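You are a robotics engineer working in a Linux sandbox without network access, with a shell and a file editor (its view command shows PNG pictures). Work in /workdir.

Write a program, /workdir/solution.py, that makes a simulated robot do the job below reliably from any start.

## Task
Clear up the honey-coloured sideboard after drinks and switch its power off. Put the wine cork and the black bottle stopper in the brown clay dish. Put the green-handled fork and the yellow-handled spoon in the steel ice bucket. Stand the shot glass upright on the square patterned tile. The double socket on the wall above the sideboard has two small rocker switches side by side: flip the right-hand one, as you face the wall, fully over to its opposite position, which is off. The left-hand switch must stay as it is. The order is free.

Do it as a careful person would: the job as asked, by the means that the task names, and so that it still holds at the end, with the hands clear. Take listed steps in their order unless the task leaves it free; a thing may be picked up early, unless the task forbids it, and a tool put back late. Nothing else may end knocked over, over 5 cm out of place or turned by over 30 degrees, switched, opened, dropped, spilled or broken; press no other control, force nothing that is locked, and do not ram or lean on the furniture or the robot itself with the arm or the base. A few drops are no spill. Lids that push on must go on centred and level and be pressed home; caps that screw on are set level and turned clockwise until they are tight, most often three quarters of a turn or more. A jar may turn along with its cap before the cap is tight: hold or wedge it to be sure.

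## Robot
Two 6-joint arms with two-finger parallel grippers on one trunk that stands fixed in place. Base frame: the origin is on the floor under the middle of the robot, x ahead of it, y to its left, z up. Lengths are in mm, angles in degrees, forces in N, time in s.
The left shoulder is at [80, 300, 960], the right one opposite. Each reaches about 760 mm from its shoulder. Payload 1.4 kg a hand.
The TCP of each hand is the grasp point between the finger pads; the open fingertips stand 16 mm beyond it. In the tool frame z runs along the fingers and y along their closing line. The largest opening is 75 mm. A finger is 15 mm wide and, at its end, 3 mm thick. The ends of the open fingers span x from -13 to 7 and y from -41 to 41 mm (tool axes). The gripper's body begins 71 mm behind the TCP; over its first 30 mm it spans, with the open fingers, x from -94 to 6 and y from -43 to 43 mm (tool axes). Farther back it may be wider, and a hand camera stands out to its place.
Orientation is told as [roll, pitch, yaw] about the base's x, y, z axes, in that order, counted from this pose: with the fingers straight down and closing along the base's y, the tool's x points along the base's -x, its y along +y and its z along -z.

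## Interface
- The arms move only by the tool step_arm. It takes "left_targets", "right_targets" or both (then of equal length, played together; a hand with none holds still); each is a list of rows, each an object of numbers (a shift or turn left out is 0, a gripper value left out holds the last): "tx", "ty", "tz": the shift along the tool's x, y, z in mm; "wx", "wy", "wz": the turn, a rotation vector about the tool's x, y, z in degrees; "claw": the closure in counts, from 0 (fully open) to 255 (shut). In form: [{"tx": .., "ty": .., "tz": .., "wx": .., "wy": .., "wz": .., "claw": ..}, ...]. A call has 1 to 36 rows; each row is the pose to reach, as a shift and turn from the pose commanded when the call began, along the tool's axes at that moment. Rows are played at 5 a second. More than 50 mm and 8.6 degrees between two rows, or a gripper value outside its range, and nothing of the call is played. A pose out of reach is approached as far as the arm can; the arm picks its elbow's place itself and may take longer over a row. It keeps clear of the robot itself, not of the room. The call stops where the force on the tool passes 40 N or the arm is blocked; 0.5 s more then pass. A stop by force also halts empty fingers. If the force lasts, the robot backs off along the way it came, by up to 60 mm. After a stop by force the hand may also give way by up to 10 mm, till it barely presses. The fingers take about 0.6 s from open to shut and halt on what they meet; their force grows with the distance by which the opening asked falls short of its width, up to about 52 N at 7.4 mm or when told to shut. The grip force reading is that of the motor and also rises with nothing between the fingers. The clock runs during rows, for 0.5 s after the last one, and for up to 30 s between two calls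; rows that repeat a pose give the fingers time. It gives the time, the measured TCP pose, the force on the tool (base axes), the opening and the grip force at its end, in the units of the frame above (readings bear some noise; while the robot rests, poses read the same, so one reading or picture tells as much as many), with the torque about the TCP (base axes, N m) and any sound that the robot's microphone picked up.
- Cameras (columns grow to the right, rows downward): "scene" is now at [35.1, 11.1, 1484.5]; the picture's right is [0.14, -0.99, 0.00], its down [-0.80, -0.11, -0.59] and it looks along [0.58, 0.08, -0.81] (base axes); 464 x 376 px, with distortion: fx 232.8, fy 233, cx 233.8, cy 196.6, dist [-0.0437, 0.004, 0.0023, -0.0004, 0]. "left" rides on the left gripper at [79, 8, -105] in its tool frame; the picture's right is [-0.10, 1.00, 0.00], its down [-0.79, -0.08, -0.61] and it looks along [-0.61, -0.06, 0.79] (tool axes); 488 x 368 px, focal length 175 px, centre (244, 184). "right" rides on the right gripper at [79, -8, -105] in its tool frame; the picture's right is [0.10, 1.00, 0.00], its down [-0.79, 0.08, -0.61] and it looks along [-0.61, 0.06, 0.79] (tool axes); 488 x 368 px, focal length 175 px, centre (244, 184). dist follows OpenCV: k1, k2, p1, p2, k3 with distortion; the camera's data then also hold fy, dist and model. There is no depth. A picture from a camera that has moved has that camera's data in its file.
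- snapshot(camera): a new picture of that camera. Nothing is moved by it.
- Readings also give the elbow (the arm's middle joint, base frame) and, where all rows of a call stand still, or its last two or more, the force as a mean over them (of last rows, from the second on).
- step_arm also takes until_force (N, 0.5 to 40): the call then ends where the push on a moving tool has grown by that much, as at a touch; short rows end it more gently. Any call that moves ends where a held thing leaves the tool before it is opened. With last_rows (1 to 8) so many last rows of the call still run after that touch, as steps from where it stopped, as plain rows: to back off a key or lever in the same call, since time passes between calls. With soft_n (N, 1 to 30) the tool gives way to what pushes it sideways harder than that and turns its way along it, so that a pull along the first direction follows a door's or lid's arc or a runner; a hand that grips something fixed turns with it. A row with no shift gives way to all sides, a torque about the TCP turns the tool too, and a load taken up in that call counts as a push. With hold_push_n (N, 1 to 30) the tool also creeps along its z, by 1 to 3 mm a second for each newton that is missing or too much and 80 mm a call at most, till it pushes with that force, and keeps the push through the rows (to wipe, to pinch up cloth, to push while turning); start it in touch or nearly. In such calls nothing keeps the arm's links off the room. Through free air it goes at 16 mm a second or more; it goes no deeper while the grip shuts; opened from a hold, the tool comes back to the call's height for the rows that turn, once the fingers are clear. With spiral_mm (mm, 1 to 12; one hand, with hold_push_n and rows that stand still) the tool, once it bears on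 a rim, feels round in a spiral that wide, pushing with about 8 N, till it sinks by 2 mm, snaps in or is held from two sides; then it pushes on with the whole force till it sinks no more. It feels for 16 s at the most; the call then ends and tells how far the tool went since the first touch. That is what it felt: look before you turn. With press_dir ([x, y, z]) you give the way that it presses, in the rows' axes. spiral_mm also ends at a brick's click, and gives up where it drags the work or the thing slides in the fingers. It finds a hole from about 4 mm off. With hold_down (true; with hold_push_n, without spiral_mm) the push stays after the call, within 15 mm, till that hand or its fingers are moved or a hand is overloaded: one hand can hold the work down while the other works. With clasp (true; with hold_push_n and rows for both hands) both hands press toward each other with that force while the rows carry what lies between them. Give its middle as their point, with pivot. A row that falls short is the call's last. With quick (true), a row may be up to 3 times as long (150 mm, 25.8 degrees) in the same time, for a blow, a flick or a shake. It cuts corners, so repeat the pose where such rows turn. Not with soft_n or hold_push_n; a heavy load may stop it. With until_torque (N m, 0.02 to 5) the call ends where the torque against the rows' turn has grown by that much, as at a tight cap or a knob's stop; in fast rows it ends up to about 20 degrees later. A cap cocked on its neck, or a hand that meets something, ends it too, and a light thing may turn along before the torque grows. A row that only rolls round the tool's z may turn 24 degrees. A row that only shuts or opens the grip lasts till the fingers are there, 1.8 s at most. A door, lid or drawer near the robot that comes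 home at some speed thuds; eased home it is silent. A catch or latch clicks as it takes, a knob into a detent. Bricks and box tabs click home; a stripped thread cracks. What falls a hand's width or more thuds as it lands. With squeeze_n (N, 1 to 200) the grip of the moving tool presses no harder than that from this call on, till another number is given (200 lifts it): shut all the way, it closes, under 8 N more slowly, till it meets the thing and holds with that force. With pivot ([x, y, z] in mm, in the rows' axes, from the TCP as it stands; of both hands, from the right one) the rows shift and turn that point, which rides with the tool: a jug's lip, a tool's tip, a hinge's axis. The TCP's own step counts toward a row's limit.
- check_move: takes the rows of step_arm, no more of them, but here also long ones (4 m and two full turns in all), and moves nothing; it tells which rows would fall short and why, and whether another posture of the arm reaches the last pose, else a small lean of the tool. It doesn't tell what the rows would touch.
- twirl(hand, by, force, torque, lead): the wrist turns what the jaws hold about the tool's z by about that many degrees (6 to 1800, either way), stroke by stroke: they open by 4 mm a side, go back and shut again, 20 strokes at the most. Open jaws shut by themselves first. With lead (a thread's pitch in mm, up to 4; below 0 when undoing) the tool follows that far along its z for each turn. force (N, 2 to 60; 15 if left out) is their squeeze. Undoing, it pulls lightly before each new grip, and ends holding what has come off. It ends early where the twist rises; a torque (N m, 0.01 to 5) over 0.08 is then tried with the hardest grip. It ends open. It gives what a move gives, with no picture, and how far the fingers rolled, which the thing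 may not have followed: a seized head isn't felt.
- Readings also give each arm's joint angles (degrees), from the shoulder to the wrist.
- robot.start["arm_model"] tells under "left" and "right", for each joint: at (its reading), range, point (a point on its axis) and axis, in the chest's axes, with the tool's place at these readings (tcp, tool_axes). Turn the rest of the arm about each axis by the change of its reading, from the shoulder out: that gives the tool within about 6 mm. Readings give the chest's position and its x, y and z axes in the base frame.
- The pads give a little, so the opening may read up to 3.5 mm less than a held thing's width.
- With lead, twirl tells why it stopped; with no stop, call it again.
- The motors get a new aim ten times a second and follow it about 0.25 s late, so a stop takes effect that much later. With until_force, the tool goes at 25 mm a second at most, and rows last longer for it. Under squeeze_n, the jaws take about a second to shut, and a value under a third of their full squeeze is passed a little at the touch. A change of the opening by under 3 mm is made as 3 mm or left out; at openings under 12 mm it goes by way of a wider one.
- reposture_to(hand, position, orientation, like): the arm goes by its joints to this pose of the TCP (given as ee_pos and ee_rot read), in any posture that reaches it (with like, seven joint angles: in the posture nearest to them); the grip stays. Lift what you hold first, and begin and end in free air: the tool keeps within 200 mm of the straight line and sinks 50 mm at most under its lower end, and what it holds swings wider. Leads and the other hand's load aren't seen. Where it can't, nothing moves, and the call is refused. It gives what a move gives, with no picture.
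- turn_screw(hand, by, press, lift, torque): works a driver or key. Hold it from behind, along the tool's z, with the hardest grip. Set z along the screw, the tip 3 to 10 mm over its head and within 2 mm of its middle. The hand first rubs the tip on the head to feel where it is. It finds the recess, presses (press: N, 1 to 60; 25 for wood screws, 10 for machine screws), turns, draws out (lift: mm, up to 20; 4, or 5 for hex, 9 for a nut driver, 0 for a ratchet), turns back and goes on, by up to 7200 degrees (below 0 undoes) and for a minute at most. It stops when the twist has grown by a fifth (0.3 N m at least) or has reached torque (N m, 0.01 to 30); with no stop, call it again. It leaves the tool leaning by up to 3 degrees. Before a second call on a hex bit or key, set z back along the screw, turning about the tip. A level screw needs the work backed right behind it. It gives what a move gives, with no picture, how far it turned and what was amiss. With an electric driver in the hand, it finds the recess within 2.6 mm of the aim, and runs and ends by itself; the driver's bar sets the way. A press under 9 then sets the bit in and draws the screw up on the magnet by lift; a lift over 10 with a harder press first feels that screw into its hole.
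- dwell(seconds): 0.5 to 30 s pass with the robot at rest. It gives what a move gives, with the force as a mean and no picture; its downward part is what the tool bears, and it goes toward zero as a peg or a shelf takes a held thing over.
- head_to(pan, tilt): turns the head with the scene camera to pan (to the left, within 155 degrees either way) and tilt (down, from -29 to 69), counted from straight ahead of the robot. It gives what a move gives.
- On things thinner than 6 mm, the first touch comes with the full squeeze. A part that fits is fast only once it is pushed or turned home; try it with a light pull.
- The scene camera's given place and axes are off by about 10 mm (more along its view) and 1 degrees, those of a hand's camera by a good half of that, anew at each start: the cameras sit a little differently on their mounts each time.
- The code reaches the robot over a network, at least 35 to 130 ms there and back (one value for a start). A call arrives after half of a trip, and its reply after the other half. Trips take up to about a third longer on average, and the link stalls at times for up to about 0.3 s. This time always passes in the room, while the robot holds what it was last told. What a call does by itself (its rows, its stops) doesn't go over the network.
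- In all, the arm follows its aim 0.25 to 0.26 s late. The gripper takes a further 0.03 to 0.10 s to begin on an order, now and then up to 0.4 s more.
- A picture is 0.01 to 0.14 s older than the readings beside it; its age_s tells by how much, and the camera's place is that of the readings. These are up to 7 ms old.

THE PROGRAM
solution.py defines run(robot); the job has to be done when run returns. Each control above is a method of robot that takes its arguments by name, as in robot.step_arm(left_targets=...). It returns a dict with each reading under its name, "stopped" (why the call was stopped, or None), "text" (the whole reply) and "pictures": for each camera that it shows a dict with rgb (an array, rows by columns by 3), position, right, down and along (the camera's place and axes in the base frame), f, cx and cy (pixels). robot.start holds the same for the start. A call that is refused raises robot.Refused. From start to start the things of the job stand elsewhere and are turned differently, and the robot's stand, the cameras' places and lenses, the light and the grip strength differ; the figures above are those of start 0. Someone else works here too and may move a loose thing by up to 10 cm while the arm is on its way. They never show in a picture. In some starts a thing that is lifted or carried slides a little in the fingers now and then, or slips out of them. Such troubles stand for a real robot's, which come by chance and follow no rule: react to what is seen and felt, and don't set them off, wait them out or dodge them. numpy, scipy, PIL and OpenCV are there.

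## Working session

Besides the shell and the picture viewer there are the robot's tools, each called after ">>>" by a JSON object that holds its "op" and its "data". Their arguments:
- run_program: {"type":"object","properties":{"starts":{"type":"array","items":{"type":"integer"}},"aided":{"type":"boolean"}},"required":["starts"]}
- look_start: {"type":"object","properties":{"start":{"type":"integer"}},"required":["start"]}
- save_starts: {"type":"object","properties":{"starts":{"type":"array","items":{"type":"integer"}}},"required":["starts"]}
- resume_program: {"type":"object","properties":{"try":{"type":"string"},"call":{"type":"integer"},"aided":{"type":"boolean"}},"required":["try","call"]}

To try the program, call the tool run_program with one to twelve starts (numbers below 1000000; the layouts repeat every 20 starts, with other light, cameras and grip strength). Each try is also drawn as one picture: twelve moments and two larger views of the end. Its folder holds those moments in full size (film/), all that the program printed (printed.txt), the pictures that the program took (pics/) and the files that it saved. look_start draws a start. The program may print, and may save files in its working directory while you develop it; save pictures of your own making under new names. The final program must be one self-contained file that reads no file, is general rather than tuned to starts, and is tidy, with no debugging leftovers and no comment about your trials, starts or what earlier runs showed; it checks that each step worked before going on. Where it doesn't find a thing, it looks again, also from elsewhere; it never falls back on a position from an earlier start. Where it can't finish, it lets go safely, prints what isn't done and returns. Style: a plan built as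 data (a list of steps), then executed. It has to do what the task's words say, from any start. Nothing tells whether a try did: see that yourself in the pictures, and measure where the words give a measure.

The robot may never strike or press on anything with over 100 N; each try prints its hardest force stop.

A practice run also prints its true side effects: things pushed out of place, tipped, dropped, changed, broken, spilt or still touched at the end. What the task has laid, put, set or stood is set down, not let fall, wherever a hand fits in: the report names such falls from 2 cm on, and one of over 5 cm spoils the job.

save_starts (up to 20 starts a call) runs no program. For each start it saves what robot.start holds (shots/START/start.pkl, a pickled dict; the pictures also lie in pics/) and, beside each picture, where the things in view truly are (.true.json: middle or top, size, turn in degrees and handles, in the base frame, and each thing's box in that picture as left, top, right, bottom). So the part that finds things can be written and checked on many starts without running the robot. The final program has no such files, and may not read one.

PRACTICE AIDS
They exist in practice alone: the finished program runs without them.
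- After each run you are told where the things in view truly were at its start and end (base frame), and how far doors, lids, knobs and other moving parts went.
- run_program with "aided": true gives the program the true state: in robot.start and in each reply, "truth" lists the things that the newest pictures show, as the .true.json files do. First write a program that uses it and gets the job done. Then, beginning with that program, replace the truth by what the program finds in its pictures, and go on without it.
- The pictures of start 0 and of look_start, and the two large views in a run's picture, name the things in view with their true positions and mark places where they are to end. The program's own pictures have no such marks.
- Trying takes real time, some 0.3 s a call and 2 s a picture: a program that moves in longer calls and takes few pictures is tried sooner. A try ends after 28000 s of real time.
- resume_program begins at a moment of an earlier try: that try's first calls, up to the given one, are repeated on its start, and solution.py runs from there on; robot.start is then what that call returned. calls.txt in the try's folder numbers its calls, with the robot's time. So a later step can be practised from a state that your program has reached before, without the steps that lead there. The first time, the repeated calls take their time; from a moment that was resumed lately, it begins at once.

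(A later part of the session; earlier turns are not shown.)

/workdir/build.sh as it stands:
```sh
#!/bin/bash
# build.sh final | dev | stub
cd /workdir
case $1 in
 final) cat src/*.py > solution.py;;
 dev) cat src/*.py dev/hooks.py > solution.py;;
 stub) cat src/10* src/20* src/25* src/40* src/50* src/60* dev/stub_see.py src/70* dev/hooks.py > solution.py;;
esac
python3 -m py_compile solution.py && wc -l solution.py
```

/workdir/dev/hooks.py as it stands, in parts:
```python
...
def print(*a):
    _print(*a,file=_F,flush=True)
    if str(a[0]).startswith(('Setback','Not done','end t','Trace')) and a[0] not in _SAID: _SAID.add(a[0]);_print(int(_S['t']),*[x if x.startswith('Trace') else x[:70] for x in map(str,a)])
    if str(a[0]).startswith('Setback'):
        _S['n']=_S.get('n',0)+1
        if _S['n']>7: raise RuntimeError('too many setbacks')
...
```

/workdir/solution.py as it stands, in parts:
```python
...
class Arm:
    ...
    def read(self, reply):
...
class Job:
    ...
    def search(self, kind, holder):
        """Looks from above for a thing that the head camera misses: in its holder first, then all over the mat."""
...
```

>>> {"op": "run_program", "data": {"starts": [193,371,397,355,353,337,351,338,358,357,318,349], "aided": true}}

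```text
start 193: the program ran to its end; ended at 477 s after 225 calls; force stops 0; side effects: none; picture: runs/026_start193/film.png
truly, at the start (base frame, mm): wine cork middle [450.0, -168.0, 774.0], turned 0.0 degrees; clay cazuela middle [587.0, -125.0, 780.0], turned -3.0 degrees; bottle stopper middle [475.0, -56.0, 783.0], turned -36.0 degrees; tapas fork middle [365.0, -52.0, 767.0], turned -108.0 degrees; ice bucket middle [552.0, 87.0, 822.0], turned 9.0 degrees; coffee spoon middle [430.0, 102.0, 767.0], turned 90.0 degrees; shot glass middle [408.0, 226.0, 791.0], turned -29.0 degrees; tile coaster middle [571.0, 249.0, 767.0], turned -140.0 degrees; fourth socket switch middle [729.0, -165.0, 1067.0], turned to 7.0 degrees (shut -7.0, open 7.0); third socket switch middle [729.0, -135.0, 1067.0], turned to -7.0 degrees (shut -7.0, open 7.0); green table protector middle [476.0, 407.0, 761.0], turned 0.0 degrees; bar drawer middle [458.0, 430.0, 623.0], slid to 0.0 (shut 0.0, open 291.0); red painted cup middle [595.0, 532.0, 813.0], turned 0.0 degrees; ceramic globe lantern middle [525.0, 637.0, 868.0], turned 0.0 degrees; citronella candle middle [378.0, 677.0, 816.0], turned 0.0 degrees; picnic drawer middle [458.0, 20.0, 623.0], slid to 0.0 (shut 0.0, open 291.0)
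truly, at the end (base frame, mm): wine cork middle [587.0, -150.0, 780.0], turned 60.0 degrees; clay cazuela middle [587.0, -125.0, 780.0], turned -3.0 degrees; bottle stopper middle [588.0, -99.0, 789.0], turned -50.0 degrees; tapas fork middle [555.0, 94.0, 825.0], turned -140.0 degrees; ice bucket middle [552.0, 87.0, 822.0], turned 9.0 degrees; coffee spoon middle [581.0, 72.0, 830.0], turned -165.0 degrees; shot glass middle [569.0, 249.0, 799.0], turned -14.0 degrees; tile coaster middle [571.0, 249.0, 767.0], turned -140.0 degrees; fourth socket switch middle [729.0, -165.0, 1067.0], turned to -7.0 degrees (shut -7.0, open 7.0); third socket switch middle [729.0, -135.0, 1067.0], turned to -7.0 degrees (shut -7.0, open 7.0); citronella candle middle [378.0, 677.0, 816.0], turned 0.0 degrees; ceramic globe lantern middle [525.0, 637.0, 868.0], turned 0.0 degrees; green table protector middle [476.0, 407.0, 761.0], turned 0.0 degrees
truly, parts that move: fourth socket switch turns from -7 (shut) to 7 (open) degrees: 7 at the start, -7 to 7 on the way, -7 at the end; third socket switch turns from -7 (shut) to 7 (open) degrees: -7 at the start, -7 to -7 on the way, -7 at the end; bar drawer slides from 0 (shut) to 291 (open) mm: 0 at the start, 0 to 0 on the way, 0 at the end; picnic drawer slides from 0 (shut) to 291 (open) mm: 0 at the start, 0 to 0 on the way, 0 at the end; picnic cupboard bolt slides from 0 (shut) to 24 (open) mm: 0 at the start, 0 to 0 on the way, 0 at the end; bar cupboard bolt slides from 0 (shut) to 24 (open) mm: 0 at the start, 0 to 0 on the way, 0 at the end
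281 Setback: the bottle stopper has moved
476 end t 476.4 cpu 96

start 371: the program ran to its end; ended at 446 s after 227 calls; force stops 0; side effects: none; picture: runs/026_start371/film.png
truly, at the start (base frame, mm): wine cork middle [518.0, -170.0, 774.0], turned -57.0 degrees; clay cazuela middle [622.0, -167.0, 780.0], turned -92.0 degrees; bottle stopper middle [461.0, -142.0, 783.0], turned -126.0 degrees; tapas fork middle [409.0, -36.0, 767.0], turned 67.0 degrees; ice bucket middle [631.0, 62.0, 822.0], turned -174.0 degrees; coffee spoon middle [480.0, 49.0, 767.0], turned 90.0 degrees; shot glass middle [421.0, 257.0, 791.0], turned 70.0 degrees; tile coaster middle [534.0, 261.0, 767.0], turned 26.0 degrees; fourth socket switch middle [779.0, -215.0, 1067.0], turned to 7.0 degrees (shut -7.0, open 7.0); third socket switch middle [779.0, -185.0, 1067.0], turned to -7.0 degrees (shut -7.0, open 7.0); green table protector middle [526.0, 354.0, 761.0], turned 0.0 degrees; bar drawer middle [508.0, 380.0, 623.0], slid to 0.0 (shut 0.0, open 291.0); red painted cup middle [645.0, 479.0, 813.0], turned 0.0 degrees; citronella candle middle [428.0, 624.0, 816.0], turned 0.0 degrees; ceramic globe lantern middle [575.0, 584.0, 868.0], turned 0.0 degrees; picnic drawer middle [508.0, -30.0, 623.0], slid to 0.0 (shut 0.0, open 291.0)
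truly, at the end (base frame, mm): wine cork middle [620.0, -192.0, 780.0], turned 15.0 degrees; clay cazuela middle [622.0, -167.0, 780.0], turned -91.0 degrees; bottle stopper middle [622.0, -141.0, 789.0], turned -127.0 degrees; tapas fork middle [646.0, 69.0, 829.0], turned -179.0 degrees; ice bucket middle [631.0, 62.0, 822.0], turned -174.0 degrees; coffee spoon middle [639.0, 54.0, 821.0], turned -179.0 degrees; shot glass middle [533.0, 262.0, 799.0], turned 69.0 degrees; tile coaster middle [534.0, 261.0, 767.0], turned 26.0 degrees; fourth socket switch middle [779.0, -215.0, 1067.0], turned to -7.0 degrees (shut -7.0, open 7.0); third socket switch middle [779.0, -185.0, 1067.0], turned to -7.0 degrees (shut -7.0, open 7.0); citronella candle middle [428.0, 624.0, 816.0], turned 0.0 degrees; ceramic globe lantern middle [575.0, 584.0, 868.0], turned 0.0 degrees
truly, parts that move: fourth socket switch turns from -7 (shut) to 7 (open) degrees: 7 at the start, -7 to 7 on the way, -7 at the end; third socket switch turns from -7 (shut) to 7 (open) degrees: -7 at the start, -7 to -7 on the way, -7 at the end; bar drawer slides from 0 (shut) to 291 (open) mm: 0 at the start, 0 to 0 on the way, 0 at the end; picnic drawer slides from 0 (shut) to 291 (open) mm: 0 at the start, 0 to 0 on the way, 0 at the end; picnic cupboard bolt slides from 0 (shut) to 24 (open) mm: 0 at the start, 0 to 0 on the way, 0 at the end
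445 end t 445.8 cpu 65

start 397: the program ran to its end; ended at 489 s after 245 calls; force stops 0; side effects: none; picture: runs/026_start397/film.png
truly, at the start (base frame, mm): wine cork middle [482.0, -54.0, 774.0], turned -127.0 degrees; clay cazuela middle [590.0, -75.0, 780.0], turned 0.0 degrees; bottle stopper middle [384.0, -112.0, 783.0], turned 141.0 degrees; tapas fork middle [396.0, 111.0, 767.0], turned -111.0 degrees; ice bucket middle [567.0, 92.0, 822.0], turned -95.0 degrees; coffee spoon middle [463.0, 120.0, 767.0], turned -86.0 degrees; shot glass middle [430.0, 245.0, 791.0], turned 0.0 degrees; tile coaster middle [550.0, 295.0, 767.0], turned 0.0 degrees; fourth socket switch middle [729.0, -365.0, 1067.0], turned to 7.0 degrees (shut -7.0, open 7.0); third socket switch middle [729.0, -335.0, 1067.0], turned to -7.0 degrees (shut -7.0, open 7.0); green table protector middle [476.0, 460.0, 761.0], turned 0.0 degrees; bar drawer middle [458.0, 230.0, 623.0], slid to 0.0 (shut 0.0, open 291.0); picnic drawer middle [458.0, -180.0, 623.0], slid to 0.0 (shut 0.0, open 291.0); red painted cup middle [595.0, 585.0, 813.0], turned 0.0 degrees; ceramic globe lantern middle [525.0, 690.0, 868.0], turned 0.0 degrees; cutlery drawer middle [458.0, 640.0, 623.0], slid to 0.0 (shut 0.0, open 291.0)
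truly, at the end (base frame, mm): wine cork middle [588.0, -103.0, 780.0], turned -151.0 degrees; clay cazuela middle [590.0, -75.0, 780.0], turned 0.0 degrees; bottle stopper middle [595.0, -46.0, 789.0], turned 140.0 degrees; tapas fork middle [583.0, 98.0, 829.0], turned 176.0 degrees; ice bucket middle [567.0, 92.0, 822.0], turned -95.0 degrees; coffee spoon middle [574.0, 84.0, 820.0], turned 172.0 degrees; shot glass middle [550.0, 296.0, 799.0], turned 2.0 degrees; tile coaster middle [550.0, 295.0, 767.0], turned 0.0 degrees; fourth socket switch middle [729.0, -365.0, 1067.0], turned to -7.0 degrees (shut -7.0, open 7.0); third socket switch middle [729.0, -335.0, 1067.0], turned to -7.0 degrees (shut -7.0, open 7.0); citronella candle middle [378.0, 730.0, 816.0], turned 0.0 degrees; green table protector middle [476.0, 460.0, 761.0], turned 0.0 degrees; ceramic globe lantern middle [525.0, 690.0, 868.0], turned 0.0 degrees
truly, parts that move: fourth socket switch turns from -7 (shut) to 7 (open) degrees: 7 at the start, -7 to 7 on the way, -7 at the end; third socket switch turns from -7 (shut) to 7 (open) degrees: -7 at the start, -7 to -7 on the way, -7 at the end; bar drawer slides from 0 (shut) to 291 (open) mm: 0 at the start, 0 to 0 on the way, 0 at the end; picnic drawer slides from 0 (shut) to 291 (open) mm: 0 at the start, 0 to 0 on the way, 0 at the end; cutlery drawer slides from 0 (shut) to 291 (open) mm: 0 at the start, 0 to 0 on the way, 0 at the end; bar cupboard bolt slides from 0 (shut) to 24 (open) mm: 0 at the start, 0 to 0 on the way, 0 at the end; picnic cupboard bolt slides from 0 (shut) to 24 (open) mm: 0 at the start, 0 to 0 on the way, 0 at the end
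488 end t 488.6 cpu 91

start 355: the program ran to its end; ended at 462 s after 248 calls; force stops 0; side effects: none; picture: runs/026_start355/film.png
truly, at the start (base frame, mm): wine cork middle [450.0, -324.0, 774.0], turned 0.0 degrees; clay cazuela middle [590.0, -284.0, 780.0], turned 0.0 degrees; bottle stopper middle [463.0, -202.0, 783.0], turned 45.0 degrees; tapas fork middle [422.0, -77.0, 767.0], turned -80.0 degrees; ice bucket middle [553.0, -98.0, 822.0], turned 4.0 degrees; coffee spoon middle [370.0, -143.0, 767.0], turned 88.0 degrees; shot glass middle [499.0, 17.0, 791.0], turned 14.0 degrees; tile coaster middle [465.0, 134.0, 767.0], turned -15.0 degrees; fourth socket switch middle [729.0, -265.0, 1067.0], turned to 7.0 degrees (shut -7.0, open 7.0); third socket switch middle [729.0, -235.0, 1067.0], turned to -7.0 degrees (shut -7.0, open 7.0); green table protector middle [476.0, 251.0, 761.0], turned 0.0 degrees; ceramic globe lantern middle [525.0, 481.0, 868.0], turned 0.0 degrees; red painted cup middle [595.0, 376.0, 813.0], turned 0.0 degrees; citronella candle middle [378.0, 521.0, 816.0], turned 0.0 degrees; bar drawer middle [458.0, 330.0, 623.0], slid to 0.0 (shut 0.0, open 291.0); picnic drawer middle [458.0, -80.0, 623.0], slid to 0.0 (shut 0.0, open 291.0)
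truly, at the end (base frame, mm): wine cork middle [588.0, -310.0, 780.0], turned 29.0 degrees; clay cazuela middle [590.0, -284.0, 780.0], turned 0.0 degrees; bottle stopper middle [590.0, -260.0, 789.0], turned 31.0 degrees; tapas fork middle [569.0, -100.0, 828.0], turned -168.0 degrees; ice bucket middle [553.0, -98.0, 822.0], turned 4.0 degrees; coffee spoon middle [568.0, -78.0, 827.0], turned 178.0 degrees; shot glass middle [465.0, 135.0, 799.0], turned 59.0 degrees; tile coaster middle [465.0, 134.0, 767.0], turned -15.0 degrees; fourth socket switch middle [729.0, -265.0, 1067.0], turned to -7.0 degrees (shut -7.0, open 7.0); third socket switch middle [729.0, -235.0, 1067.0], turned to -7.0 degrees (shut -7.0, open 7.0); citronella candle middle [378.0, 521.0, 816.0], turned 0.0 degrees; copper wine rack middle [505.0, 668.0, 945.0], turned 18.0 degrees; ceramic globe lantern middle [525.0, 481.0, 868.0], turned 0.0 degrees; crianza wine bottle middle [482.0, 661.0, 949.0], turned 21.0 degrees; garnacha wine bottle middle [482.0, 661.0, 859.0], turned 21.0 degrees
truly, parts that move: fourth socket switch turns from -7 (shut) to 7 (open) degrees: 7 at the start, -7 to 7 on the way, -7 at the end; third socket switch turns from -7 (shut) to 7 (open) degrees: -7 at the start, -7 to -7 on the way, -7 at the end; bar drawer slides from 0 (shut) to 291 (open) mm: 0 at the start, 0 to 0 on the way, 0 at the end; picnic drawer slides from 0 (shut) to 291 (open) mm: 0 at the start, 0 to 0 on the way, 0 at the end
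113 Setback: the fork has moved
461 end t 461.6 cpu 69

start 353: the program ran to its end; ended at 433 s after 219 calls; force stops 0; side effects: none; picture: runs/026_start353/film.png
truly, at the start (base frame, mm): wine cork middle [450.0, -168.0, 774.0], turned 0.0 degrees; clay cazuela middle [587.0, -125.0, 780.0], turned -3.0 degrees; bottle stopper middle [475.0, -56.0, 783.0], turned -36.0 degrees; tapas fork middle [365.0, -52.0, 767.0], turned -108.0 degrees; ice bucket middle [552.0, 87.0, 822.0], turned 9.0 degrees; coffee spoon middle [430.0, 102.0, 767.0], turned 90.0 degrees; shot glass middle [408.0, 226.0, 791.0], turned -29.0 degrees; tile coaster middle [571.0, 249.0, 767.0], turned -140.0 degrees; fourth socket switch middle [729.0, -165.0, 1067.0], turned to 7.0 degrees (shut -7.0, open 7.0); third socket switch middle [729.0, -135.0, 1067.0], turned to -7.0 degrees (shut -7.0, open 7.0); green table protector middle [476.0, 407.0, 761.0], turned 0.0 degrees; bar drawer middle [458.0, 430.0, 623.0], slid to 0.0 (shut 0.0, open 291.0); red painted cup middle [595.0, 532.0, 813.0], turned 0.0 degrees; ceramic globe lantern middle [525.0, 637.0, 868.0], turned 0.0 degrees; picnic drawer middle [458.0, 20.0, 623.0], slid to 0.0 (shut 0.0, open 291.0)
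truly, at the end (base frame, mm): wine cork middle [586.0, -155.0, 780.0], turned 59.0 degrees; clay cazuela middle [587.0, -125.0, 780.0], turned -3.0 degrees; bottle stopper middle [589.0, -99.0, 789.0], turned -37.0 degrees; tapas fork middle [554.0, 96.0, 824.0], turned -147.0 degrees; ice bucket middle [552.0, 87.0, 822.0], turned 9.0 degrees; coffee spoon middle [577.0, 76.0, 828.0], turned -160.0 degrees; shot glass middle [569.0, 249.0, 799.0], turned -14.0 degrees; tile coaster middle [571.0, 249.0, 767.0], turned -140.0 degrees; citronella candle middle [378.0, 677.0, 816.0], turned 0.0 degrees; ceramic globe lantern middle [525.0, 637.0, 868.0], turned 0.0 degrees; green table protector middle [476.0, 407.0, 761.0], turned 0.0 degrees
truly, parts that move: fourth socket switch turns from -7 (shut) to 7 (open) degrees: 7 at the start, -7 to 7 on the way, -7 at the end; third socket switch turns from -7 (shut) to 7 (open) degrees: -7 at the start, -7 to -7 on the way, -7 at the end; bar drawer slides from 0 (shut) to 291 (open) mm: 0 at the start, 0 to 0 on the way, 0 at the end; picnic drawer slides from 0 (shut) to 291 (open) mm: 0 at the start, 0 to 0 on the way, 0 at the end; picnic cupboard bolt slides from 0 (shut) to 24 (open) mm: 0 at the start, 0 to 0 on the way, 0 at the end; bar cupboard bolt slides from 0 (shut) to 24 (open) mm: 0 at the start, 0 to 0 on the way, 0 at the end
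433 end t 433.2 cpu 64

start 337: the program ran to its end; ended at 476 s after 249 calls; force stops 0; side effects: none; picture: runs/026_start337/film.png
truly, at the start (base frame, mm): wine cork middle [482.0, -54.0, 774.0], turned -127.0 degrees; clay cazuela middle [590.0, -75.0, 780.0], turned 0.0 degrees; bottle stopper middle [384.0, -112.0, 783.0], turned 141.0 degrees; tapas fork middle [396.0, 111.0, 767.0], turned -111.0 degrees; ice bucket middle [567.0, 92.0, 822.0], turned -95.0 degrees; coffee spoon middle [463.0, 120.0, 767.0], turned -86.0 degrees; shot glass middle [430.0, 245.0, 791.0], turned 0.0 degrees; tile coaster middle [550.0, 295.0, 767.0], turned 0.0 degrees; third socket switch middle [729.0, -335.0, 1067.0], turned to -7.0 degrees (shut -7.0, open 7.0); green table protector middle [476.0, 460.0, 761.0], turned 0.0 degrees; bar drawer middle [458.0, 230.0, 623.0], slid to 0.0 (shut 0.0, open 291.0); picnic drawer middle [458.0, -180.0, 623.0], slid to 0.0 (shut 0.0, open 291.0); red painted cup middle [595.0, 585.0, 813.0], turned 0.0 degrees; ceramic globe lantern middle [525.0, 690.0, 868.0], turned 0.0 degrees; cutlery drawer middle [458.0, 640.0, 623.0], slid to 0.0 (shut 0.0, open 291.0)
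truly, at the end (base frame, mm): wine cork middle [589.0, -52.0, 780.0], turned 178.0 degrees; clay cazuela middle [590.0, -75.0, 780.0], turned 0.0 degrees; bottle stopper middle [589.0, -102.0, 789.0], turned 140.0 degrees; tapas fork middle [588.0, 89.0, 831.0], turned 163.0 degrees; ice bucket middle [567.0, 92.0, 822.0], turned -95.0 degrees; coffee spoon middle [572.0, 79.0, 822.0], turned 163.0 degrees; shot glass middle [551.0, 297.0, 799.0], turned 0.0 degrees; tile coaster middle [550.0, 295.0, 767.0], turned 0.0 degrees; fourth socket switch middle [729.0, -365.0, 1067.0], turned to -7.0 degrees (shut -7.0, open 7.0); third socket switch middle [729.0, -335.0, 1067.0], turned to -7.0 degrees (shut -7.0, open 7.0); citronella candle middle [378.0, 730.0, 816.0], turned 0.0 degrees; green table protector middle [476.0, 460.0, 761.0], turned 0.0 degrees; ceramic globe lantern middle [525.0, 690.0, 868.0], turned 0.0 degrees
truly, parts that move: third socket switch turns from -7 (shut) to 7 (open) degrees: -7 at the start, -7 to -7 on the way, -7 at the end; bar drawer slides from 0 (shut) to 291 (open) mm: 0 at the start, 0 to 0 on the way, 0 at the end; picnic drawer slides from 0 (shut) to 291 (open) mm: 0 at the start, 0 to 0 on the way, 0 at the end; cutlery drawer slides from 0 (shut) to 291 (open) mm: 0 at the start, 0 to 0 on the way, 0 at the end; fourth socket switch turns from -7 (shut) to 7 (open) degrees: 7 at the start, -7 to 7 on the way, -7 at the end; bar cupboard bolt slides from 0 (shut) to 24 (open) mm: 0 at the start, 0 to 0 on the way, 0 at the end; picnic cupboard bolt slides from 0 (shut) to 24 (open) mm: 0 at the start, 0 to 0 on the way, 0 at the end
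475 end t 475.4 cpu 74

start 351: the program ran to its end; ended at 532 s after 252 calls; force stops 1, the hardest at 40 N; side effects: none; picture: runs/026_start351/film.png
truly, at the start (base frame, mm): wine cork middle [518.0, -170.0, 774.0], turned -57.0 degrees; clay cazuela middle [622.0, -167.0, 780.0], turned -92.0 degrees; bottle stopper middle [461.0, -142.0, 783.0], turned -126.0 degrees; tapas fork middle [409.0, -36.0, 767.0], turned 67.0 degrees; ice bucket middle [631.0, 62.0, 822.0], turned -174.0 degrees; coffee spoon middle [480.0, 49.0, 767.0], turned 90.0 degrees; shot glass middle [421.0, 257.0, 791.0], turned 70.0 degrees; tile coaster middle [534.0, 261.0, 767.0], turned 26.0 degrees; fourth socket switch middle [779.0, -215.0, 1067.0], turned to 7.0 degrees (shut -7.0, open 7.0); third socket switch middle [779.0, -185.0, 1067.0], turned to -7.0 degrees (shut -7.0, open 7.0); green table protector middle [526.0, 354.0, 761.0], turned 0.0 degrees; bar drawer middle [508.0, 380.0, 623.0], slid to 0.0 (shut 0.0, open 291.0); red painted cup middle [645.0, 479.0, 813.0], turned 0.0 degrees; citronella candle middle [428.0, 624.0, 816.0], turned 0.0 degrees; ceramic globe lantern middle [575.0, 584.0, 868.0], turned 0.0 degrees; picnic drawer middle [508.0, -30.0, 623.0], slid to 0.0 (shut 0.0, open 291.0)
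truly, at the end (base frame, mm): wine cork middle [616.0, -193.0, 780.0], turned 30.0 degrees; clay cazuela middle [622.0, -167.0, 780.0], turned -91.0 degrees; bottle stopper middle [620.0, -143.0, 789.0], turned -141.0 degrees; tapas fork middle [642.0, 51.0, 829.0], turned 156.0 degrees; ice bucket middle [630.0, 63.0, 822.0], turned -174.0 degrees; coffee spoon middle [641.0, 67.0, 821.0], turned 155.0 degrees; shot glass middle [533.0, 261.0, 799.0], turned 69.0 degrees; tile coaster middle [534.0, 261.0, 767.0], turned 26.0 degrees; citronella candle middle [428.0, 624.0, 816.0], turned 0.0 degrees; ceramic globe lantern middle [575.0, 584.0, 868.0], turned 0.0 degrees
truly, parts that move: fourth socket switch turns from -7 (shut) to 7 (open) degrees: 7 at the start, -7 to 7 on the way, -7 at the end; third socket switch turns from -7 (shut) to 7 (open) degrees: -7 at the start, -7 to -7 on the way, -7 at the end; bar drawer slides from 0 (shut) to 291 (open) mm: 0 at the start, 0 to 0 on the way, 0 at the end; picnic drawer slides from 0 (shut) to 291 (open) mm: 0 at the start, 0 to 0 on the way, 0 at the end; picnic cupboard bolt slides from 0 (shut) to 24 (open) mm: 0 at the start, 0 to 0 on the way, 0 at the end; bar cupboard bolt slides from 0 (shut) to 24 (open) mm: 0 at the start, 0 to 0 on the way, 0 at the end
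521 Setback: the right arm stopped: stopped in row 3 (right hand): the for
532 end t 532.1 cpu 102

start 338: the program ran to its end; ended at 510 s after 260 calls; force stops 0; side effects: none; picture: runs/026_start338/film.png
truly, at the start (base frame, mm): wine cork middle [450.0, -203.0, 774.0], turned 0.0 degrees; clay cazuela middle [590.0, -163.0, 780.0], turned 0.0 degrees; bottle stopper middle [462.0, -55.0, 783.0], turned -7.0 degrees; tapas fork middle [358.0, -17.0, 767.0], turned -100.0 degrees; ice bucket middle [585.0, 0.0, 822.0], turned 90.0 degrees; coffee spoon middle [465.0, 53.0, 767.0], turned 68.0 degrees; shot glass middle [406.0, 305.0, 791.0], turned 14.0 degrees; tile coaster middle [513.0, 233.0, 767.0], turned 123.0 degrees; fourth socket switch middle [729.0, -115.0, 1067.0], turned to 7.0 degrees (shut -7.0, open 7.0); third socket switch middle [729.0, -85.0, 1067.0], turned to -7.0 degrees (shut -7.0, open 7.0); green table protector middle [476.0, 372.0, 761.0], turned 0.0 degrees; red painted cup middle [595.0, 497.0, 813.0], turned 0.0 degrees; bar drawer middle [458.0, 480.0, 623.0], slid to 0.0 (shut 0.0, open 291.0); ceramic globe lantern middle [525.0, 602.0, 868.0], turned 0.0 degrees; citronella candle middle [378.0, 642.0, 816.0], turned 0.0 degrees; picnic drawer middle [458.0, 70.0, 623.0], slid to 0.0 (shut 0.0, open 291.0)
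truly, at the end (base frame, mm): wine cork middle [584.0, -188.0, 780.0], turned 57.0 degrees; clay cazuela middle [589.0, -162.0, 780.0], turned 0.0 degrees; bottle stopper middle [588.0, -136.0, 789.0], turned -21.0 degrees; tapas fork middle [593.0, -2.0, 825.0], turned -151.0 degrees; ice bucket middle [585.0, 0.0, 822.0], turned 90.0 degrees; coffee spoon middle [596.0, 22.0, 827.0], turned -161.0 degrees; shot glass middle [511.0, 233.0, 799.0], turned 107.0 degrees; tile coaster middle [513.0, 233.0, 767.0], turned 123.0 degrees; fourth socket switch middle [729.0, -115.0, 1067.0], turned to -7.0 degrees (shut -7.0, open 7.0); third socket switch middle [729.0, -85.0, 1067.0], turned to -7.0 degrees (shut -7.0, open 7.0); citronella candle middle [378.0, 642.0, 816.0], turned 0.0 degrees; ceramic globe lantern middle [525.0, 602.0, 868.0], turned 0.0 degrees; copper wine rack middle [505.0, 789.0, 945.0], turned 18.0 degrees
truly, parts that move: fourth socket switch turns from -7 (shut) to 7 (open) degrees: 7 at the start, -7 to 7 on the way, -7 at the end; third socket switch turns from -7 (shut) to 7 (open) degrees: -7 at the start, -7 to -7 on the way, -7 at the end; bar drawer slides from 0 (shut) to 291 (open) mm: 0 at the start, 0 to 0 on the way, 0 at the end; picnic drawer slides from 0 (shut) to 291 (open) mm: 0 at the start, 0 to 0 on the way, 0 at the end; picnic cupboard bolt slides from 0 (shut) to 24 (open) mm: 0 at the start, 0 to 0 on the way, 0 at the end
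203 Setback: the left arm stopped: stopped in row 6 (left hand): the held 
510 end t 510.4 cpu 91

start 358: the program ran to its end; ended at 627 s after 297 calls; force stops 0; side effects: none; picture: runs/026_start358/film.png
truly, at the start (base frame, mm): wine cork middle [450.0, -203.0, 774.0], turned 0.0 degrees; clay cazuela middle [590.0, -163.0, 780.0], turned 0.0 degrees; bottle stopper middle [462.0, -55.0, 783.0], turned -7.0 degrees; tapas fork middle [358.0, -17.0, 767.0], turned -100.0 degrees; ice bucket middle [585.0, 0.0, 822.0], turned 90.0 degrees; coffee spoon middle [465.0, 53.0, 767.0], turned 68.0 degrees; shot glass middle [406.0, 305.0, 791.0], turned 14.0 degrees; tile coaster middle [513.0, 233.0, 767.0], turned 123.0 degrees; fourth socket switch middle [729.0, -115.0, 1067.0], turned to 7.0 degrees (shut -7.0, open 7.0); third socket switch middle [729.0, -85.0, 1067.0], turned to -7.0 degrees (shut -7.0, open 7.0); green table protector middle [476.0, 372.0, 761.0], turned 0.0 degrees; red painted cup middle [595.0, 497.0, 813.0], turned 0.0 degrees; bar drawer middle [458.0, 480.0, 623.0], slid to 0.0 (shut 0.0, open 291.0); ceramic globe lantern middle [525.0, 602.0, 868.0], turned 0.0 degrees; citronella candle middle [378.0, 642.0, 816.0], turned 0.0 degrees; picnic drawer middle [458.0, 70.0, 623.0], slid to 0.0 (shut 0.0, open 291.0)
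truly, at the end (base frame, mm): wine cork middle [586.0, -136.0, 780.0], turned -14.0 degrees; clay cazuela middle [590.0, -163.0, 780.0], turned 0.0 degrees; bottle stopper middle [586.0, -188.0, 789.0], turned -21.0 degrees; tapas fork middle [595.0, 5.0, 828.0], turned -160.0 degrees; ice bucket middle [584.0, -2.0, 822.0], turned 90.0 degrees; coffee spoon middle [578.0, 8.0, 823.0], turned -125.0 degrees; shot glass middle [520.0, 241.0, 799.0], turned 9.0 degrees; tile coaster middle [513.0, 233.0, 767.0], turned 123.0 degrees; fourth socket switch middle [729.0, -115.0, 1067.0], turned to -7.0 degrees (shut -7.0, open 7.0); citronella candle middle [378.0, 642.0, 816.0], turned 0.0 degrees; ceramic globe lantern middle [525.0, 602.0, 868.0], turned 0.0 degrees; copper wine rack middle [505.0, 789.0, 945.0], turned 18.0 degrees; reserva wine bottle middle [482.0, 782.0, 1039.0], turned 19.0 degrees
truly, parts that move: fourth socket switch turns from -7 (shut) to 7 (open) degrees: 7 at the start, -7 to 7 on the way, -7 at the end; third socket switch turns from -7 (shut) to 7 (open) degrees: -7 at the start, -7 to -7 on the way, -7 at the end; bar drawer slides from 0 (shut) to 291 (open) mm: 0 at the start, 0 to 0 on the way, 0 at the end; picnic drawer slides from 0 (shut) to 291 (open) mm: 0 at the start, 0 to 0 on the way, 0 at the end; picnic cupboard bolt slides from 0 (shut) to 24 (open) mm: 0 at the start, 0 to 0 on the way, 0 at the end; bar cupboard bolt slides from 0 (shut) to 24 (open) mm: 0 at the start, 0 to 0 on the way, 0 at the end
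121 Setback: the right arm stopped: stopped in row 6 (right hand): the hel
627 end t 627.4 cpu 158

start 357: the program ran to its end; ended at 530 s after 261 calls; force stops 1, the hardest at 40 N; side effects: none; picture: runs/026_start357/film.png
truly, at the start (base frame, mm): wine cork middle [482.0, -54.0, 774.0], turned -127.0 degrees; clay cazuela middle [590.0, -75.0, 780.0], turned 0.0 degrees; bottle stopper middle [384.0, -112.0, 783.0], turned 141.0 degrees; tapas fork middle [396.0, 111.0, 767.0], turned -111.0 degrees; ice bucket middle [567.0, 92.0, 822.0], turned -95.0 degrees; coffee spoon middle [463.0, 120.0, 767.0], turned -86.0 degrees; shot glass middle [430.0, 245.0, 791.0], turned 0.0 degrees; tile coaster middle [550.0, 295.0, 767.0], turned 0.0 degrees; fourth socket switch middle [729.0, -365.0, 1067.0], turned to 7.0 degrees (shut -7.0, open 7.0); third socket switch middle [729.0, -335.0, 1067.0], turned to -7.0 degrees (shut -7.0, open 7.0); green table protector middle [476.0, 460.0, 761.0], turned 0.0 degrees; bar drawer middle [458.0, 230.0, 623.0], slid to 0.0 (shut 0.0, open 291.0); picnic drawer middle [458.0, -180.0, 623.0], slid to 0.0 (shut 0.0, open 291.0); red painted cup middle [595.0, 585.0, 813.0], turned 0.0 degrees; ceramic globe lantern middle [525.0, 690.0, 868.0], turned 0.0 degrees; cutlery drawer middle [458.0, 640.0, 623.0], slid to 0.0 (shut 0.0, open 291.0)
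truly, at the end (base frame, mm): wine cork middle [589.0, -103.0, 780.0], turned -151.0 degrees; clay cazuela middle [590.0, -75.0, 780.0], turned 0.0 degrees; bottle stopper middle [588.0, -51.0, 789.0], turned 140.0 degrees; tapas fork middle [570.0, 90.0, 824.0], turned 160.0 degrees; ice bucket middle [564.0, 92.0, 822.0], turned -92.0 degrees; coffee spoon middle [580.0, 66.0, 829.0], turned 160.0 degrees; shot glass middle [550.0, 295.0, 799.0], turned 15.0 degrees; tile coaster middle [550.0, 295.0, 767.0], turned 0.0 degrees; fourth socket switch middle [729.0, -365.0, 1067.0], turned to -7.0 degrees (shut -7.0, open 7.0); third socket switch middle [729.0, -335.0, 1067.0], turned to -7.0 degrees (shut -7.0, open 7.0); citronella candle middle [378.0, 730.0, 816.0], turned 0.0 degrees; green table protector middle [476.0, 460.0, 761.0], turned 0.0 degrees; ceramic globe lantern middle [525.0, 690.0, 868.0], turned 0.0 degrees
truly, parts that move: fourth socket switch turns from -7 (shut) to 7 (open) degrees: 7 at the start, -7 to 7 on the way, -7 at the end; third socket switch turns from -7 (shut) to 7 (open) degrees: -7 at the start, -7 to -7 on the way, -7 at the end; bar drawer slides from 0 (shut) to 291 (open) mm: 0 at the start, 0 to 0 on the way, 0 at the end; picnic drawer slides from 0 (shut) to 291 (open) mm: 0 at the start, 0 to 0 on the way, 0 at the end; cutlery drawer slides from 0 (shut) to 291 (open) mm: 0 at the start, 0 to 0 on the way, 0 at the end; bar cupboard bolt slides from 0 (shut) to 24 (open) mm: 0 at the start, 0 to 0 on the way, 0 at the end; picnic cupboard bolt slides from 0 (shut) to 24 (open) mm: 0 at the start, 0 to 0 on the way, 0 at the end
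521 Setback: the right arm stopped: stopped in row 4 (right hand): the for
530 end t 530.0 cpu 128

start 318: the program ran to its end; ended at 440 s after 221 calls; force stops 0; side effects: none; picture: runs/026_start318/film.png
truly, at the start (base frame, mm): wine cork middle [450.0, -203.0, 774.0], turned 0.0 degrees; clay cazuela middle [590.0, -163.0, 780.0], turned 0.0 degrees; bottle stopper middle [462.0, -55.0, 783.0], turned -7.0 degrees; tapas fork middle [358.0, -17.0, 767.0], turned -100.0 degrees; ice bucket middle [585.0, 0.0, 822.0], turned 90.0 degrees; coffee spoon middle [465.0, 53.0, 767.0], turned 68.0 degrees; shot glass middle [406.0, 305.0, 791.0], turned 14.0 degrees; tile coaster middle [513.0, 233.0, 767.0], turned 123.0 degrees; fourth socket switch middle [729.0, -115.0, 1067.0], turned to 7.0 degrees (shut -7.0, open 7.0); third socket switch middle [729.0, -85.0, 1067.0], turned to -7.0 degrees (shut -7.0, open 7.0); green table protector middle [476.0, 372.0, 761.0], turned 0.0 degrees; red painted cup middle [595.0, 497.0, 813.0], turned 0.0 degrees; bar drawer middle [458.0, 480.0, 623.0], slid to 0.0 (shut 0.0, open 291.0); ceramic globe lantern middle [525.0, 602.0, 868.0], turned 0.0 degrees; picnic drawer middle [458.0, 70.0, 623.0], slid to 0.0 (shut 0.0, open 291.0)
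truly, at the end (base frame, mm): wine cork middle [590.0, -137.0, 780.0], turned -1.0 degrees; clay cazuela middle [590.0, -163.0, 780.0], turned 0.0 degrees; bottle stopper middle [589.0, -187.0, 789.0], turned -7.0 degrees; tapas fork middle [600.0, 8.0, 829.0], turned -163.0 degrees; ice bucket middle [585.0, 0.0, 822.0], turned 90.0 degrees; coffee spoon middle [595.0, -9.0, 822.0], turned -166.0 degrees; shot glass middle [510.0, 231.0, 799.0], turned -1.0 degrees; tile coaster middle [513.0, 233.0, 767.0], turned 123.0 degrees; fourth socket switch middle [729.0, -115.0, 1067.0], turned to -7.0 degrees (shut -7.0, open 7.0); third socket switch middle [729.0, -85.0, 1067.0], turned to -7.0 degrees (shut -7.0, open 7.0); citronella candle middle [378.0, 642.0, 816.0], turned 0.0 degrees; ceramic globe lantern middle [525.0, 602.0, 868.0], turned 0.0 degrees; copper wine rack middle [505.0, 789.0, 945.0], turned 18.0 degrees
truly, parts that move: fourth socket switch turns from -7 (shut) to 7 (open) degrees: 7 at the start, -7 to 7 on the way, -7 at the end; third socket switch turns from -7 (shut) to 7 (open) degrees: -7 at the start, -7 to -7 on the way, -7 at the end; bar drawer slides from 0 (shut) to 291 (open) mm: 0 at the start, 0 to 0 on the way, 0 at the end; picnic drawer slides from 0 (shut) to 291 (open) mm: 0 at the start, 0 to 0 on the way, 0 at the end; picnic cupboard bolt slides from 0 (shut) to 24 (open) mm: 0 at the start, 0 to 0 on the way, 0 at the end
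440 end t 440.2 cpu 69

start 349: the program ran to its end; ended at 487 s after 257 calls; force stops 0; side effects: none; picture: runs/026_start349/film.png
truly, at the start (base frame, mm): wine cork middle [500.0, -220.0, 774.0], turned 0.0 degrees; clay cazuela middle [640.0, -180.0, 780.0], turned 0.0 degrees; bottle stopper middle [500.0, -130.0, 783.0], turned 0.0 degrees; tapas fork middle [460.0, -40.0, 767.0], turned 90.0 degrees; ice bucket middle [620.0, 20.0, 822.0], turned 0.0 degrees; coffee spoon middle [480.0, 50.0, 767.0], turned 90.0 degrees; shot glass middle [480.0, 140.0, 791.0], turned 0.0 degrees; tile coaster middle [600.0, 190.0, 767.0], turned 0.0 degrees; green table protector middle [526.0, 355.0, 761.0], turned 0.0 degrees; bar drawer middle [508.0, 280.0, 623.0], slid to 0.0 (shut 0.0, open 291.0); red painted cup middle [645.0, 480.0, 813.0], turned 0.0 degrees; picnic drawer middle [508.0, -130.0, 623.0], slid to 0.0 (shut 0.0, open 291.0); citronella candle middle [428.0, 625.0, 816.0], turned 0.0 degrees; ceramic globe lantern middle [575.0, 585.0, 868.0], turned 0.0 degrees
truly, at the end (base frame, mm): wine cork middle [637.0, -155.0, 780.0], turned 14.0 degrees; clay cazuela middle [641.0, -180.0, 780.0], turned 0.0 degrees; bottle stopper middle [641.0, -206.0, 789.0], turned -1.0 degrees; tapas fork middle [643.0, 19.0, 831.0], turned 167.0 degrees; ice bucket middle [620.0, 20.0, 822.0], turned 0.0 degrees; coffee spoon middle [630.0, 3.0, 824.0], turned 173.0 degrees; shot glass middle [596.0, 190.0, 799.0], turned 15.0 degrees; tile coaster middle [600.0, 190.0, 767.0], turned 0.0 degrees; fourth socket switch middle [779.0, -315.0, 1067.0], turned to -7.0 degrees (shut -7.0, open 7.0); third socket switch middle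 [779.0, -285.0, 1067.0], turned to -7.0 degrees (shut -7.0, open 7.0); citronella candle middle [428.0, 625.0, 816.0], turned 0.0 degrees
truly, parts that move: bar drawer slides from 0 (shut) to 291 (open) mm: 0 at the start, 0 to 0 on the way, 0 at the end; picnic drawer slides from 0 (shut) to 291 (open) mm: 0 at the start, 0 to 0 on the way, 0 at the end; fourth socket switch turns from -7 (shut) to 7 (open) degrees: 7 at the start, -7 to 7 on the way, -7 at the end; third socket switch turns from -7 (shut) to 7 (open) degrees: -7 at the start, -7 to -7 on the way, -7 at the end; picnic cupboard bolt slides from 0 (shut) to 24 (open) mm: 0 at the start, 0 to 0 on the way, 0 at the end; bar cupboard bolt slides from 0 (shut) to 24 (open) mm: 0 at the start, 0 to 0 on the way, 0 at the end
486 end t 486.7 cpu 64
```

```bash
cd /workdir; ./build.sh final; cp solution.py sol_v4.py; for s in 338 358; do echo == $s; grep -B4 -A30 "STOP" runs/026_start$s/debug.txt | cut -c1-130 | grep -v "scene\|survey" | head -34; done; echo; sed -n '/take shot glass/,/switch/p' runs/026_start358/debug.txt | cut -c1-130
```

```text
1926 solution.py
== 338
  settle miss [ 2.  -1.7  1.2] [-0.3 -0.1  0.3]
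  195 #29 left poon -2,-3  in: fork
  200 grip 0 -> 13.2 36.3 at [437.4  -7.6 780.5] tilt 23.0
202 set_down spoon mat
  STOP stopped in row 6 (left hand): the held thing left the tool; the commanded pose is now the measured one
Setback: the left arm stopped: stopped in row 6 (left hand): the held thing left the tool; the commanded pose is now the measured 
  205 grip 30 -> 29.9 0.1 at [425.   -4.6 812.3] tilt 15.0
216 take spoon left [439.8  43.5 767.5]
  242 #31 left dish -0,1 | poon 0,1  in: fork
  settle miss [-0.1  2.4 -0.6] [ 0.4  0.2 -0.3]
  253 #32 left poon 0,1  in: fork
  260 grip 0 -> 13.2 31.9 at [426.8  -3.6 780.4] tilt 7.0
262 set_down spoon ice bucket
  lower left 0.4 [1.5 0.4 0.9] open 13.2
  288 grip 26 -> 26.2 0.1 at [582.7   5.  885.4] tilt 75.0
290 lookout [575.8 -18.3 881. ]
  296 #34 left dish 1,3 | cket -1,1 | pper 1,3  in: fork spoon
306 take bottle stopper right [452.8 -69.7 783. ]
  316 #36 right pper -1,3 | cork 1,3  in: fork spoon
  settle miss [-1.2 -2.1 -2.8] [0.3 0.3 0.2]
  325 #37 right pper 2,1  in: fork spoon
  settle miss [-2.8 -1.9 -2.1] [-0.1  0.5  0.3]
  332 grip 0 -> 11.9 29.2 at [446.3 -75.8 795.3] tilt 22.0
334 set_down bottle stopper clay dish
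  338 #38 right dish -1,-0  in: fork spoon
  settle miss [-5.1 -1.5 -6.8] [ 0.2  1.2 -0.1]
  lower left 2.0 [0.6 3.8 2.4] open 11.9
  352 grip 46 -> 45.8 0.1 at [ 569.3 -158.5  802. ] tilt 23.0
355 lookout [ 575.9 -158.1  789. ]
  359 #39 right dish 1,2 | pper 3,0  in: fork spoon
== 358
102 take fork right [357.6 -27.3 767.5]
  108 #23 right pper -1,1 | fork -0,1 | poon -1,0  in:
  115 #24 right pper -1,1 | fork 0,1 | poon 1,1  in:
  119 grip 0 -> 13.2 36.4 at [365.5  23.3 779.6] tilt 7.0
  STOP stopped in row 6 (right hand): the held thing left the tool; the commanded pose is now the measured one
Setback: the right arm stopped: stopped in row 6 (right hand): the held thing left the tool; the commanded pose is now the measure
  123 grip 30 -> 30.0 0.1 at [365.9  23.1 814.6] tilt 7.0
133 take fork right [358.1 -23.2 767.5]
  145 #26 right pper -1,2 | fork -1,2 | poon -1,2  in:
  152 #27 right pper -2,2 | fork -0,2 | poon -0,2  in:
  156 grip 0 -> 13.2 33.1 at [365.7  25.8 779.7] tilt 7.0
158 set_down fork ice bucket
  lower left 5.2 [1.5 2.2 6.9] open 13.2
  184 grip 26 -> 26.0 0.0 at [603.7  -9.7 886.5] tilt 76.0
186 lookout [583.9 -12.3 881. ]
  191 #29 right cket -0,2 | pper 2,1 | poon 1,1  in: fork
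201 take spoon left [464.9  40.9 767.5]
  225 #31 left poon -1,1  in: fork
  settle miss [ 1.   1.4 -2.5] [-0.2  0.  -0.2]
  232 #32 left poon -2,0  in: fork
  237 grip 0 -> 13.2 33.3 at [446.3  -0.2 780. ] tilt 15.0
239 set_down spoon mat
  lower left 1.9 [1.  1.1 2.3] open 13.2
  258 grip 26 -> 26.0 0.0 at [414.5 -32.6 780.4] tilt 15.0
260 lookout [370.8 -45.2 767.5]
  262 #33 left dish 1,1 | poon 1,2 | cork 2,-1  in: fork
269 take spoon right [368.7 -46.7 767.5]
  305 #35 right poon 2,1 | cork 3,-1  in: fork
  316 #36 right poon 2,1 | cork 2,-1  in: fork
  321 grip 0 -> 13.2 35.4 at [415.  -34.  781.3] tilt 10.0
  STOP stopped in row 6 (right hand): the held thing left the tool; the commanded pose is now the measured one
Setback: the right arm stopped: stopped in row 6 (right hand): the held thing left the tool; the commanded pose is now the measure
  325 grip 30 -> 30.0 0.0 at [414.7 -34.  815.6] tilt 10.0
334 take spoon right [371.8 -48.  767.5]

540 take shot glass left [408.5 295.6 790.5]
  547 #53 left lass 1,3  in: fork spoon
  settle miss [1.2 7.8 0.7] [-0.6 -0.5 -0.8]
  556 #54 left lass 2,4  in: fork spoon
  settle miss [0.2 4.3 1.2] [-0.4  0.1  0.2]
  563 grip 0 -> 38.8 32.1 at [406.7 300.1 798.3] tilt 7.0
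566 set_down shot glass tile
  569 #55 left tile 1,2  in: fork spoon
  lower left 20.6 [ 1.2 12.  21.3] open 39.6
  580 grip 56 -> 56.4 0.0 at [514.1 234.2 826.1] tilt 7.0
582 lookout [514.2 222.  798.5]
  586 #56 left tile 1,5 | lass 2,5  in: fork spoon
586 survey
  592 #57 scene dish 2,1 | cket 4,1 | tile 5,5 | pper 2,-2 | cork 2,-2 | lass 3,3  in: fork spoon
592 switch
```

```bash
cd /workdir; for s in 351 357; do echo == $s; sed -n '/^[0-9]* switch/,$p' runs/026_start$s/debug.txt | cut -c1-150 | tail -16; done
```

```text
== 351
   press [ 721.8 -216.6 1071.2] [-5.5 -1.2  1.5] False
  509 #54 socket [427.1  41.9 303.7] 1 7.0
   press [ 746.8 -217.5 1068. ] [-6.6 -0.3  1.5] False
  511 #55 socket [426.7  41.  303.4] 1 7.0
  512 #56 socket [426.9  41.7 303.6] 1 7.0
512 switch
   press [ 782.  -216.8 1074.6] [-8.7 -1.  -0.3] False
   press [ 784.2 -216.2 1075. ] [-10.2  -0.7  -0.1] False
  STOP stopped in row 3 (right hand): the force on the tool passed its limit at 40 N (the readings are from after the stop); the commanded pose is now
  SOUND heard click
   press [ 785.8 -216.8 1077.7] [ 1.1  0.  -0.4] True
Setback: the right arm stopped: stopped in row 3 (right hand): the force on the tool passed its limit at 40 N (the readings are from after the stop); 
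  524 #57 socket [426.8  41.7 305.2] -1 -7.0
524 survey
  532 #58 scene dish 4,-0 | cket 5,0 | tile 6,1 | pper 1,-2 | cork 3,-2 | lass 3,0  in: fork spoon
end t 532.1 cpu 102
== 357
  510 #57 socket [ 426.2 -213.3  307. ] 1 7.0
   press [ 662.9 -354.  1072. ] [-5.3  0.2  0.8] False
  511 #58 socket [ 426.7 -213.4  307.2] 1 7.0
  513 #59 socket [ 426.6 -213.6  307.1] 1 7.0
513 switch
   press [ 683.9 -355.  1077. ] [-5.2  0.6  0.1] False
   press [ 697.7 -352.4 1076.9] [-7.   0.6  0.1] False
   press [ 699.7 -352.2 1076.9] [-12.    1.4  -0.2] False
  STOP stopped in row 4 (right hand): the force on the tool passed its limit at 40 N (the readings are from after the stop); the commanded pose is now
  SOUND heard click
   press [ 701.  -351.3 1078.9] [-22.3   2.5   0.2] True
Setback: the right arm stopped: stopped in row 4 (right hand): the force on the tool passed its limit at 40 N (the readings are from after the stop); 
  524 #60 socket [ 426.4 -213.5  308.2] -1 -7.0
524 survey
  530 #61 scene dish 1,-1 | cket 0,-2 | tile 5,-2 | pper 2,-2 | cork 1,-2 | lass 0,-3  in: fork spoon
end t 530.0 cpu 128
```

```bash
cd /workdir; sed -n '/^334 take spoon/,/^540 take/p' runs/026_start358/debug.txt | cut -c1-120 | grep -v "scene\|survey\|lookout"; echo; grep -h "lower left" runs/01[0-8]*/debug.txt runs/026*/debug.txt | awk '{o=$NF; k=(o>30)?"glass":(o>16)?"cork":(o>12.4)?"cutlery":"stopper"; n[k]++; if($3>6) s[k]=s[k]" "$3} END{for(k in n) print k,n[k],s[k]}'
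```

```text
334 take spoon right [371.8 -48.  767.5]
  370 #38 right dish 1,-1 | poon 2,-0 | cork 2,-1  in: fork
  379 #39 right poon 2,-0 | cork 2,-1  in: fork
  387 grip 0 -> 13.2 32.4 at [419.8 -33.3 782.3] tilt 10.0
389 set_down spoon ice bucket
  lower left -0.2 [0.5 0.2 0.5] open 13.2
  419 grip 26 -> 26.0 0.0 at [583.8 -33.2 892.7] tilt 83.0
  427 #41 right cket -1,0 | pper 2,-1  in: fork spoon
436 take bottle stopper right [462.2 -68.7 783. ]
  446 #43 right dish -0,-0 | pper -0,0 | cork 1,0  in: fork spoon
  452 #44 right pper -0,-0  in: fork spoon
  settle miss [ 1.9 -1.   1.9] [ 0.3 -0.1  0.1]
  459 grip 0 -> 11.6 31.3 at [458.7 -71.  801.8] tilt 23.0
461 set_down bottle stopper clay dish
  465 #45 right dish -1,-1  in: fork spoon
  lower left 1.4 [-2.1  0.7  1.2] open 11.6
  476 grip 46 -> 46.6 0.1 at [ 581.9 -202.4  807.1] tilt 22.0
  483 #46 right dish 1,-2 | pper 1,0 | cork 0,-0  in: fork spoon
490 take wine cork right [ 448.3 -215.7  774. ]
  498 #48 right cork 2,1  in: fork spoon
  505 #49 right cork 3,0  in: fork spoon
  510 grip 0 -> 20.0 31.5 at [ 446.6 -215.   781.6] tilt 30.0
512 set_down wine cork clay dish
  516 #50 right dish -1,2 | pper 1,-0  in: fork spoon
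  lower left 3.4 [-0.3 -0.7  4.2] open 20.0
  529 grip 34 -> 34.0 0.0 at [ 582.4 -148.4  789.9] tilt 30.0
  535 #51 right dish -1,2 | pper 1,-2 | cork 1,-1  in: fork spoon
540 take shot glass left [408.5 295.6 790.5]

cork 55 
stopper 51 
glass 51  20.6
cutlery 124  7.8 19.7 6.8 7.2 11.7 9.3 17.8 8.4 9.3
```

```bash
cd /workdir; awk 'length>120{print FILENAME": "FNR}' solution.py; python3 -m pyflakes solution.py 2>&1 | head; python3 - <<'E'
import ast,re,collections
s=open('/workdir/solution.py').read();t=ast.parse(s)
names=collections.Counter(re.findall(r'[A-Za-z_]\w*',s))
defs=[n.name for n in ast.walk(t) if isinstance(n,(ast.FunctionDef,ast.ClassDef))]+[n.id for n in ast.walk(t) if isinstance(n,ast.Name) and isinstance(n.ctx,ast.Store)]+[n.attr for n in ast.walk(t) if isinstance(n,ast.Attribute) and isinstance(n.ctx,ast.Store)]+[a.arg for n in ast.walk(t) if isinstance(n,ast.FunctionDef) for a in n.args.args]
print('used once:',sorted({d for d in defs if names[d]==1}))
print([l for l in s.splitlines() if re.search(r'\b(trial|start \d|debug|truth|open\(|pickle|TODO|earlier run)',l)])
E
cmp solution.py sol_v4.py && echo same
```

```text
python3.13: No module named pyflakes
used once: ['__getitem__', 'run']
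['            trials = np.cross(*near[chance.integers(len(near), size=(2, 300))])', '            trials = unit(trials[np.linalg.norm(trials, axis=1) > 0.05])', '            trials = trials[np.abs(trials @ plane) > np.cos(np.radians(tolerance + 1))]', '            if not len(trials):', '            fitting = np.abs(trials @ near.T) < 0.004', '    trials = near + box(np.arange(-60, 61, 3), *[np.arange(-45, 46, 1.5)] * 2)', '    scores = sample(dark * ~view.hidden, view.project(trials[:, None] + holes)).min(1)', '    guess = trials[scores.argmax()]']
same
```

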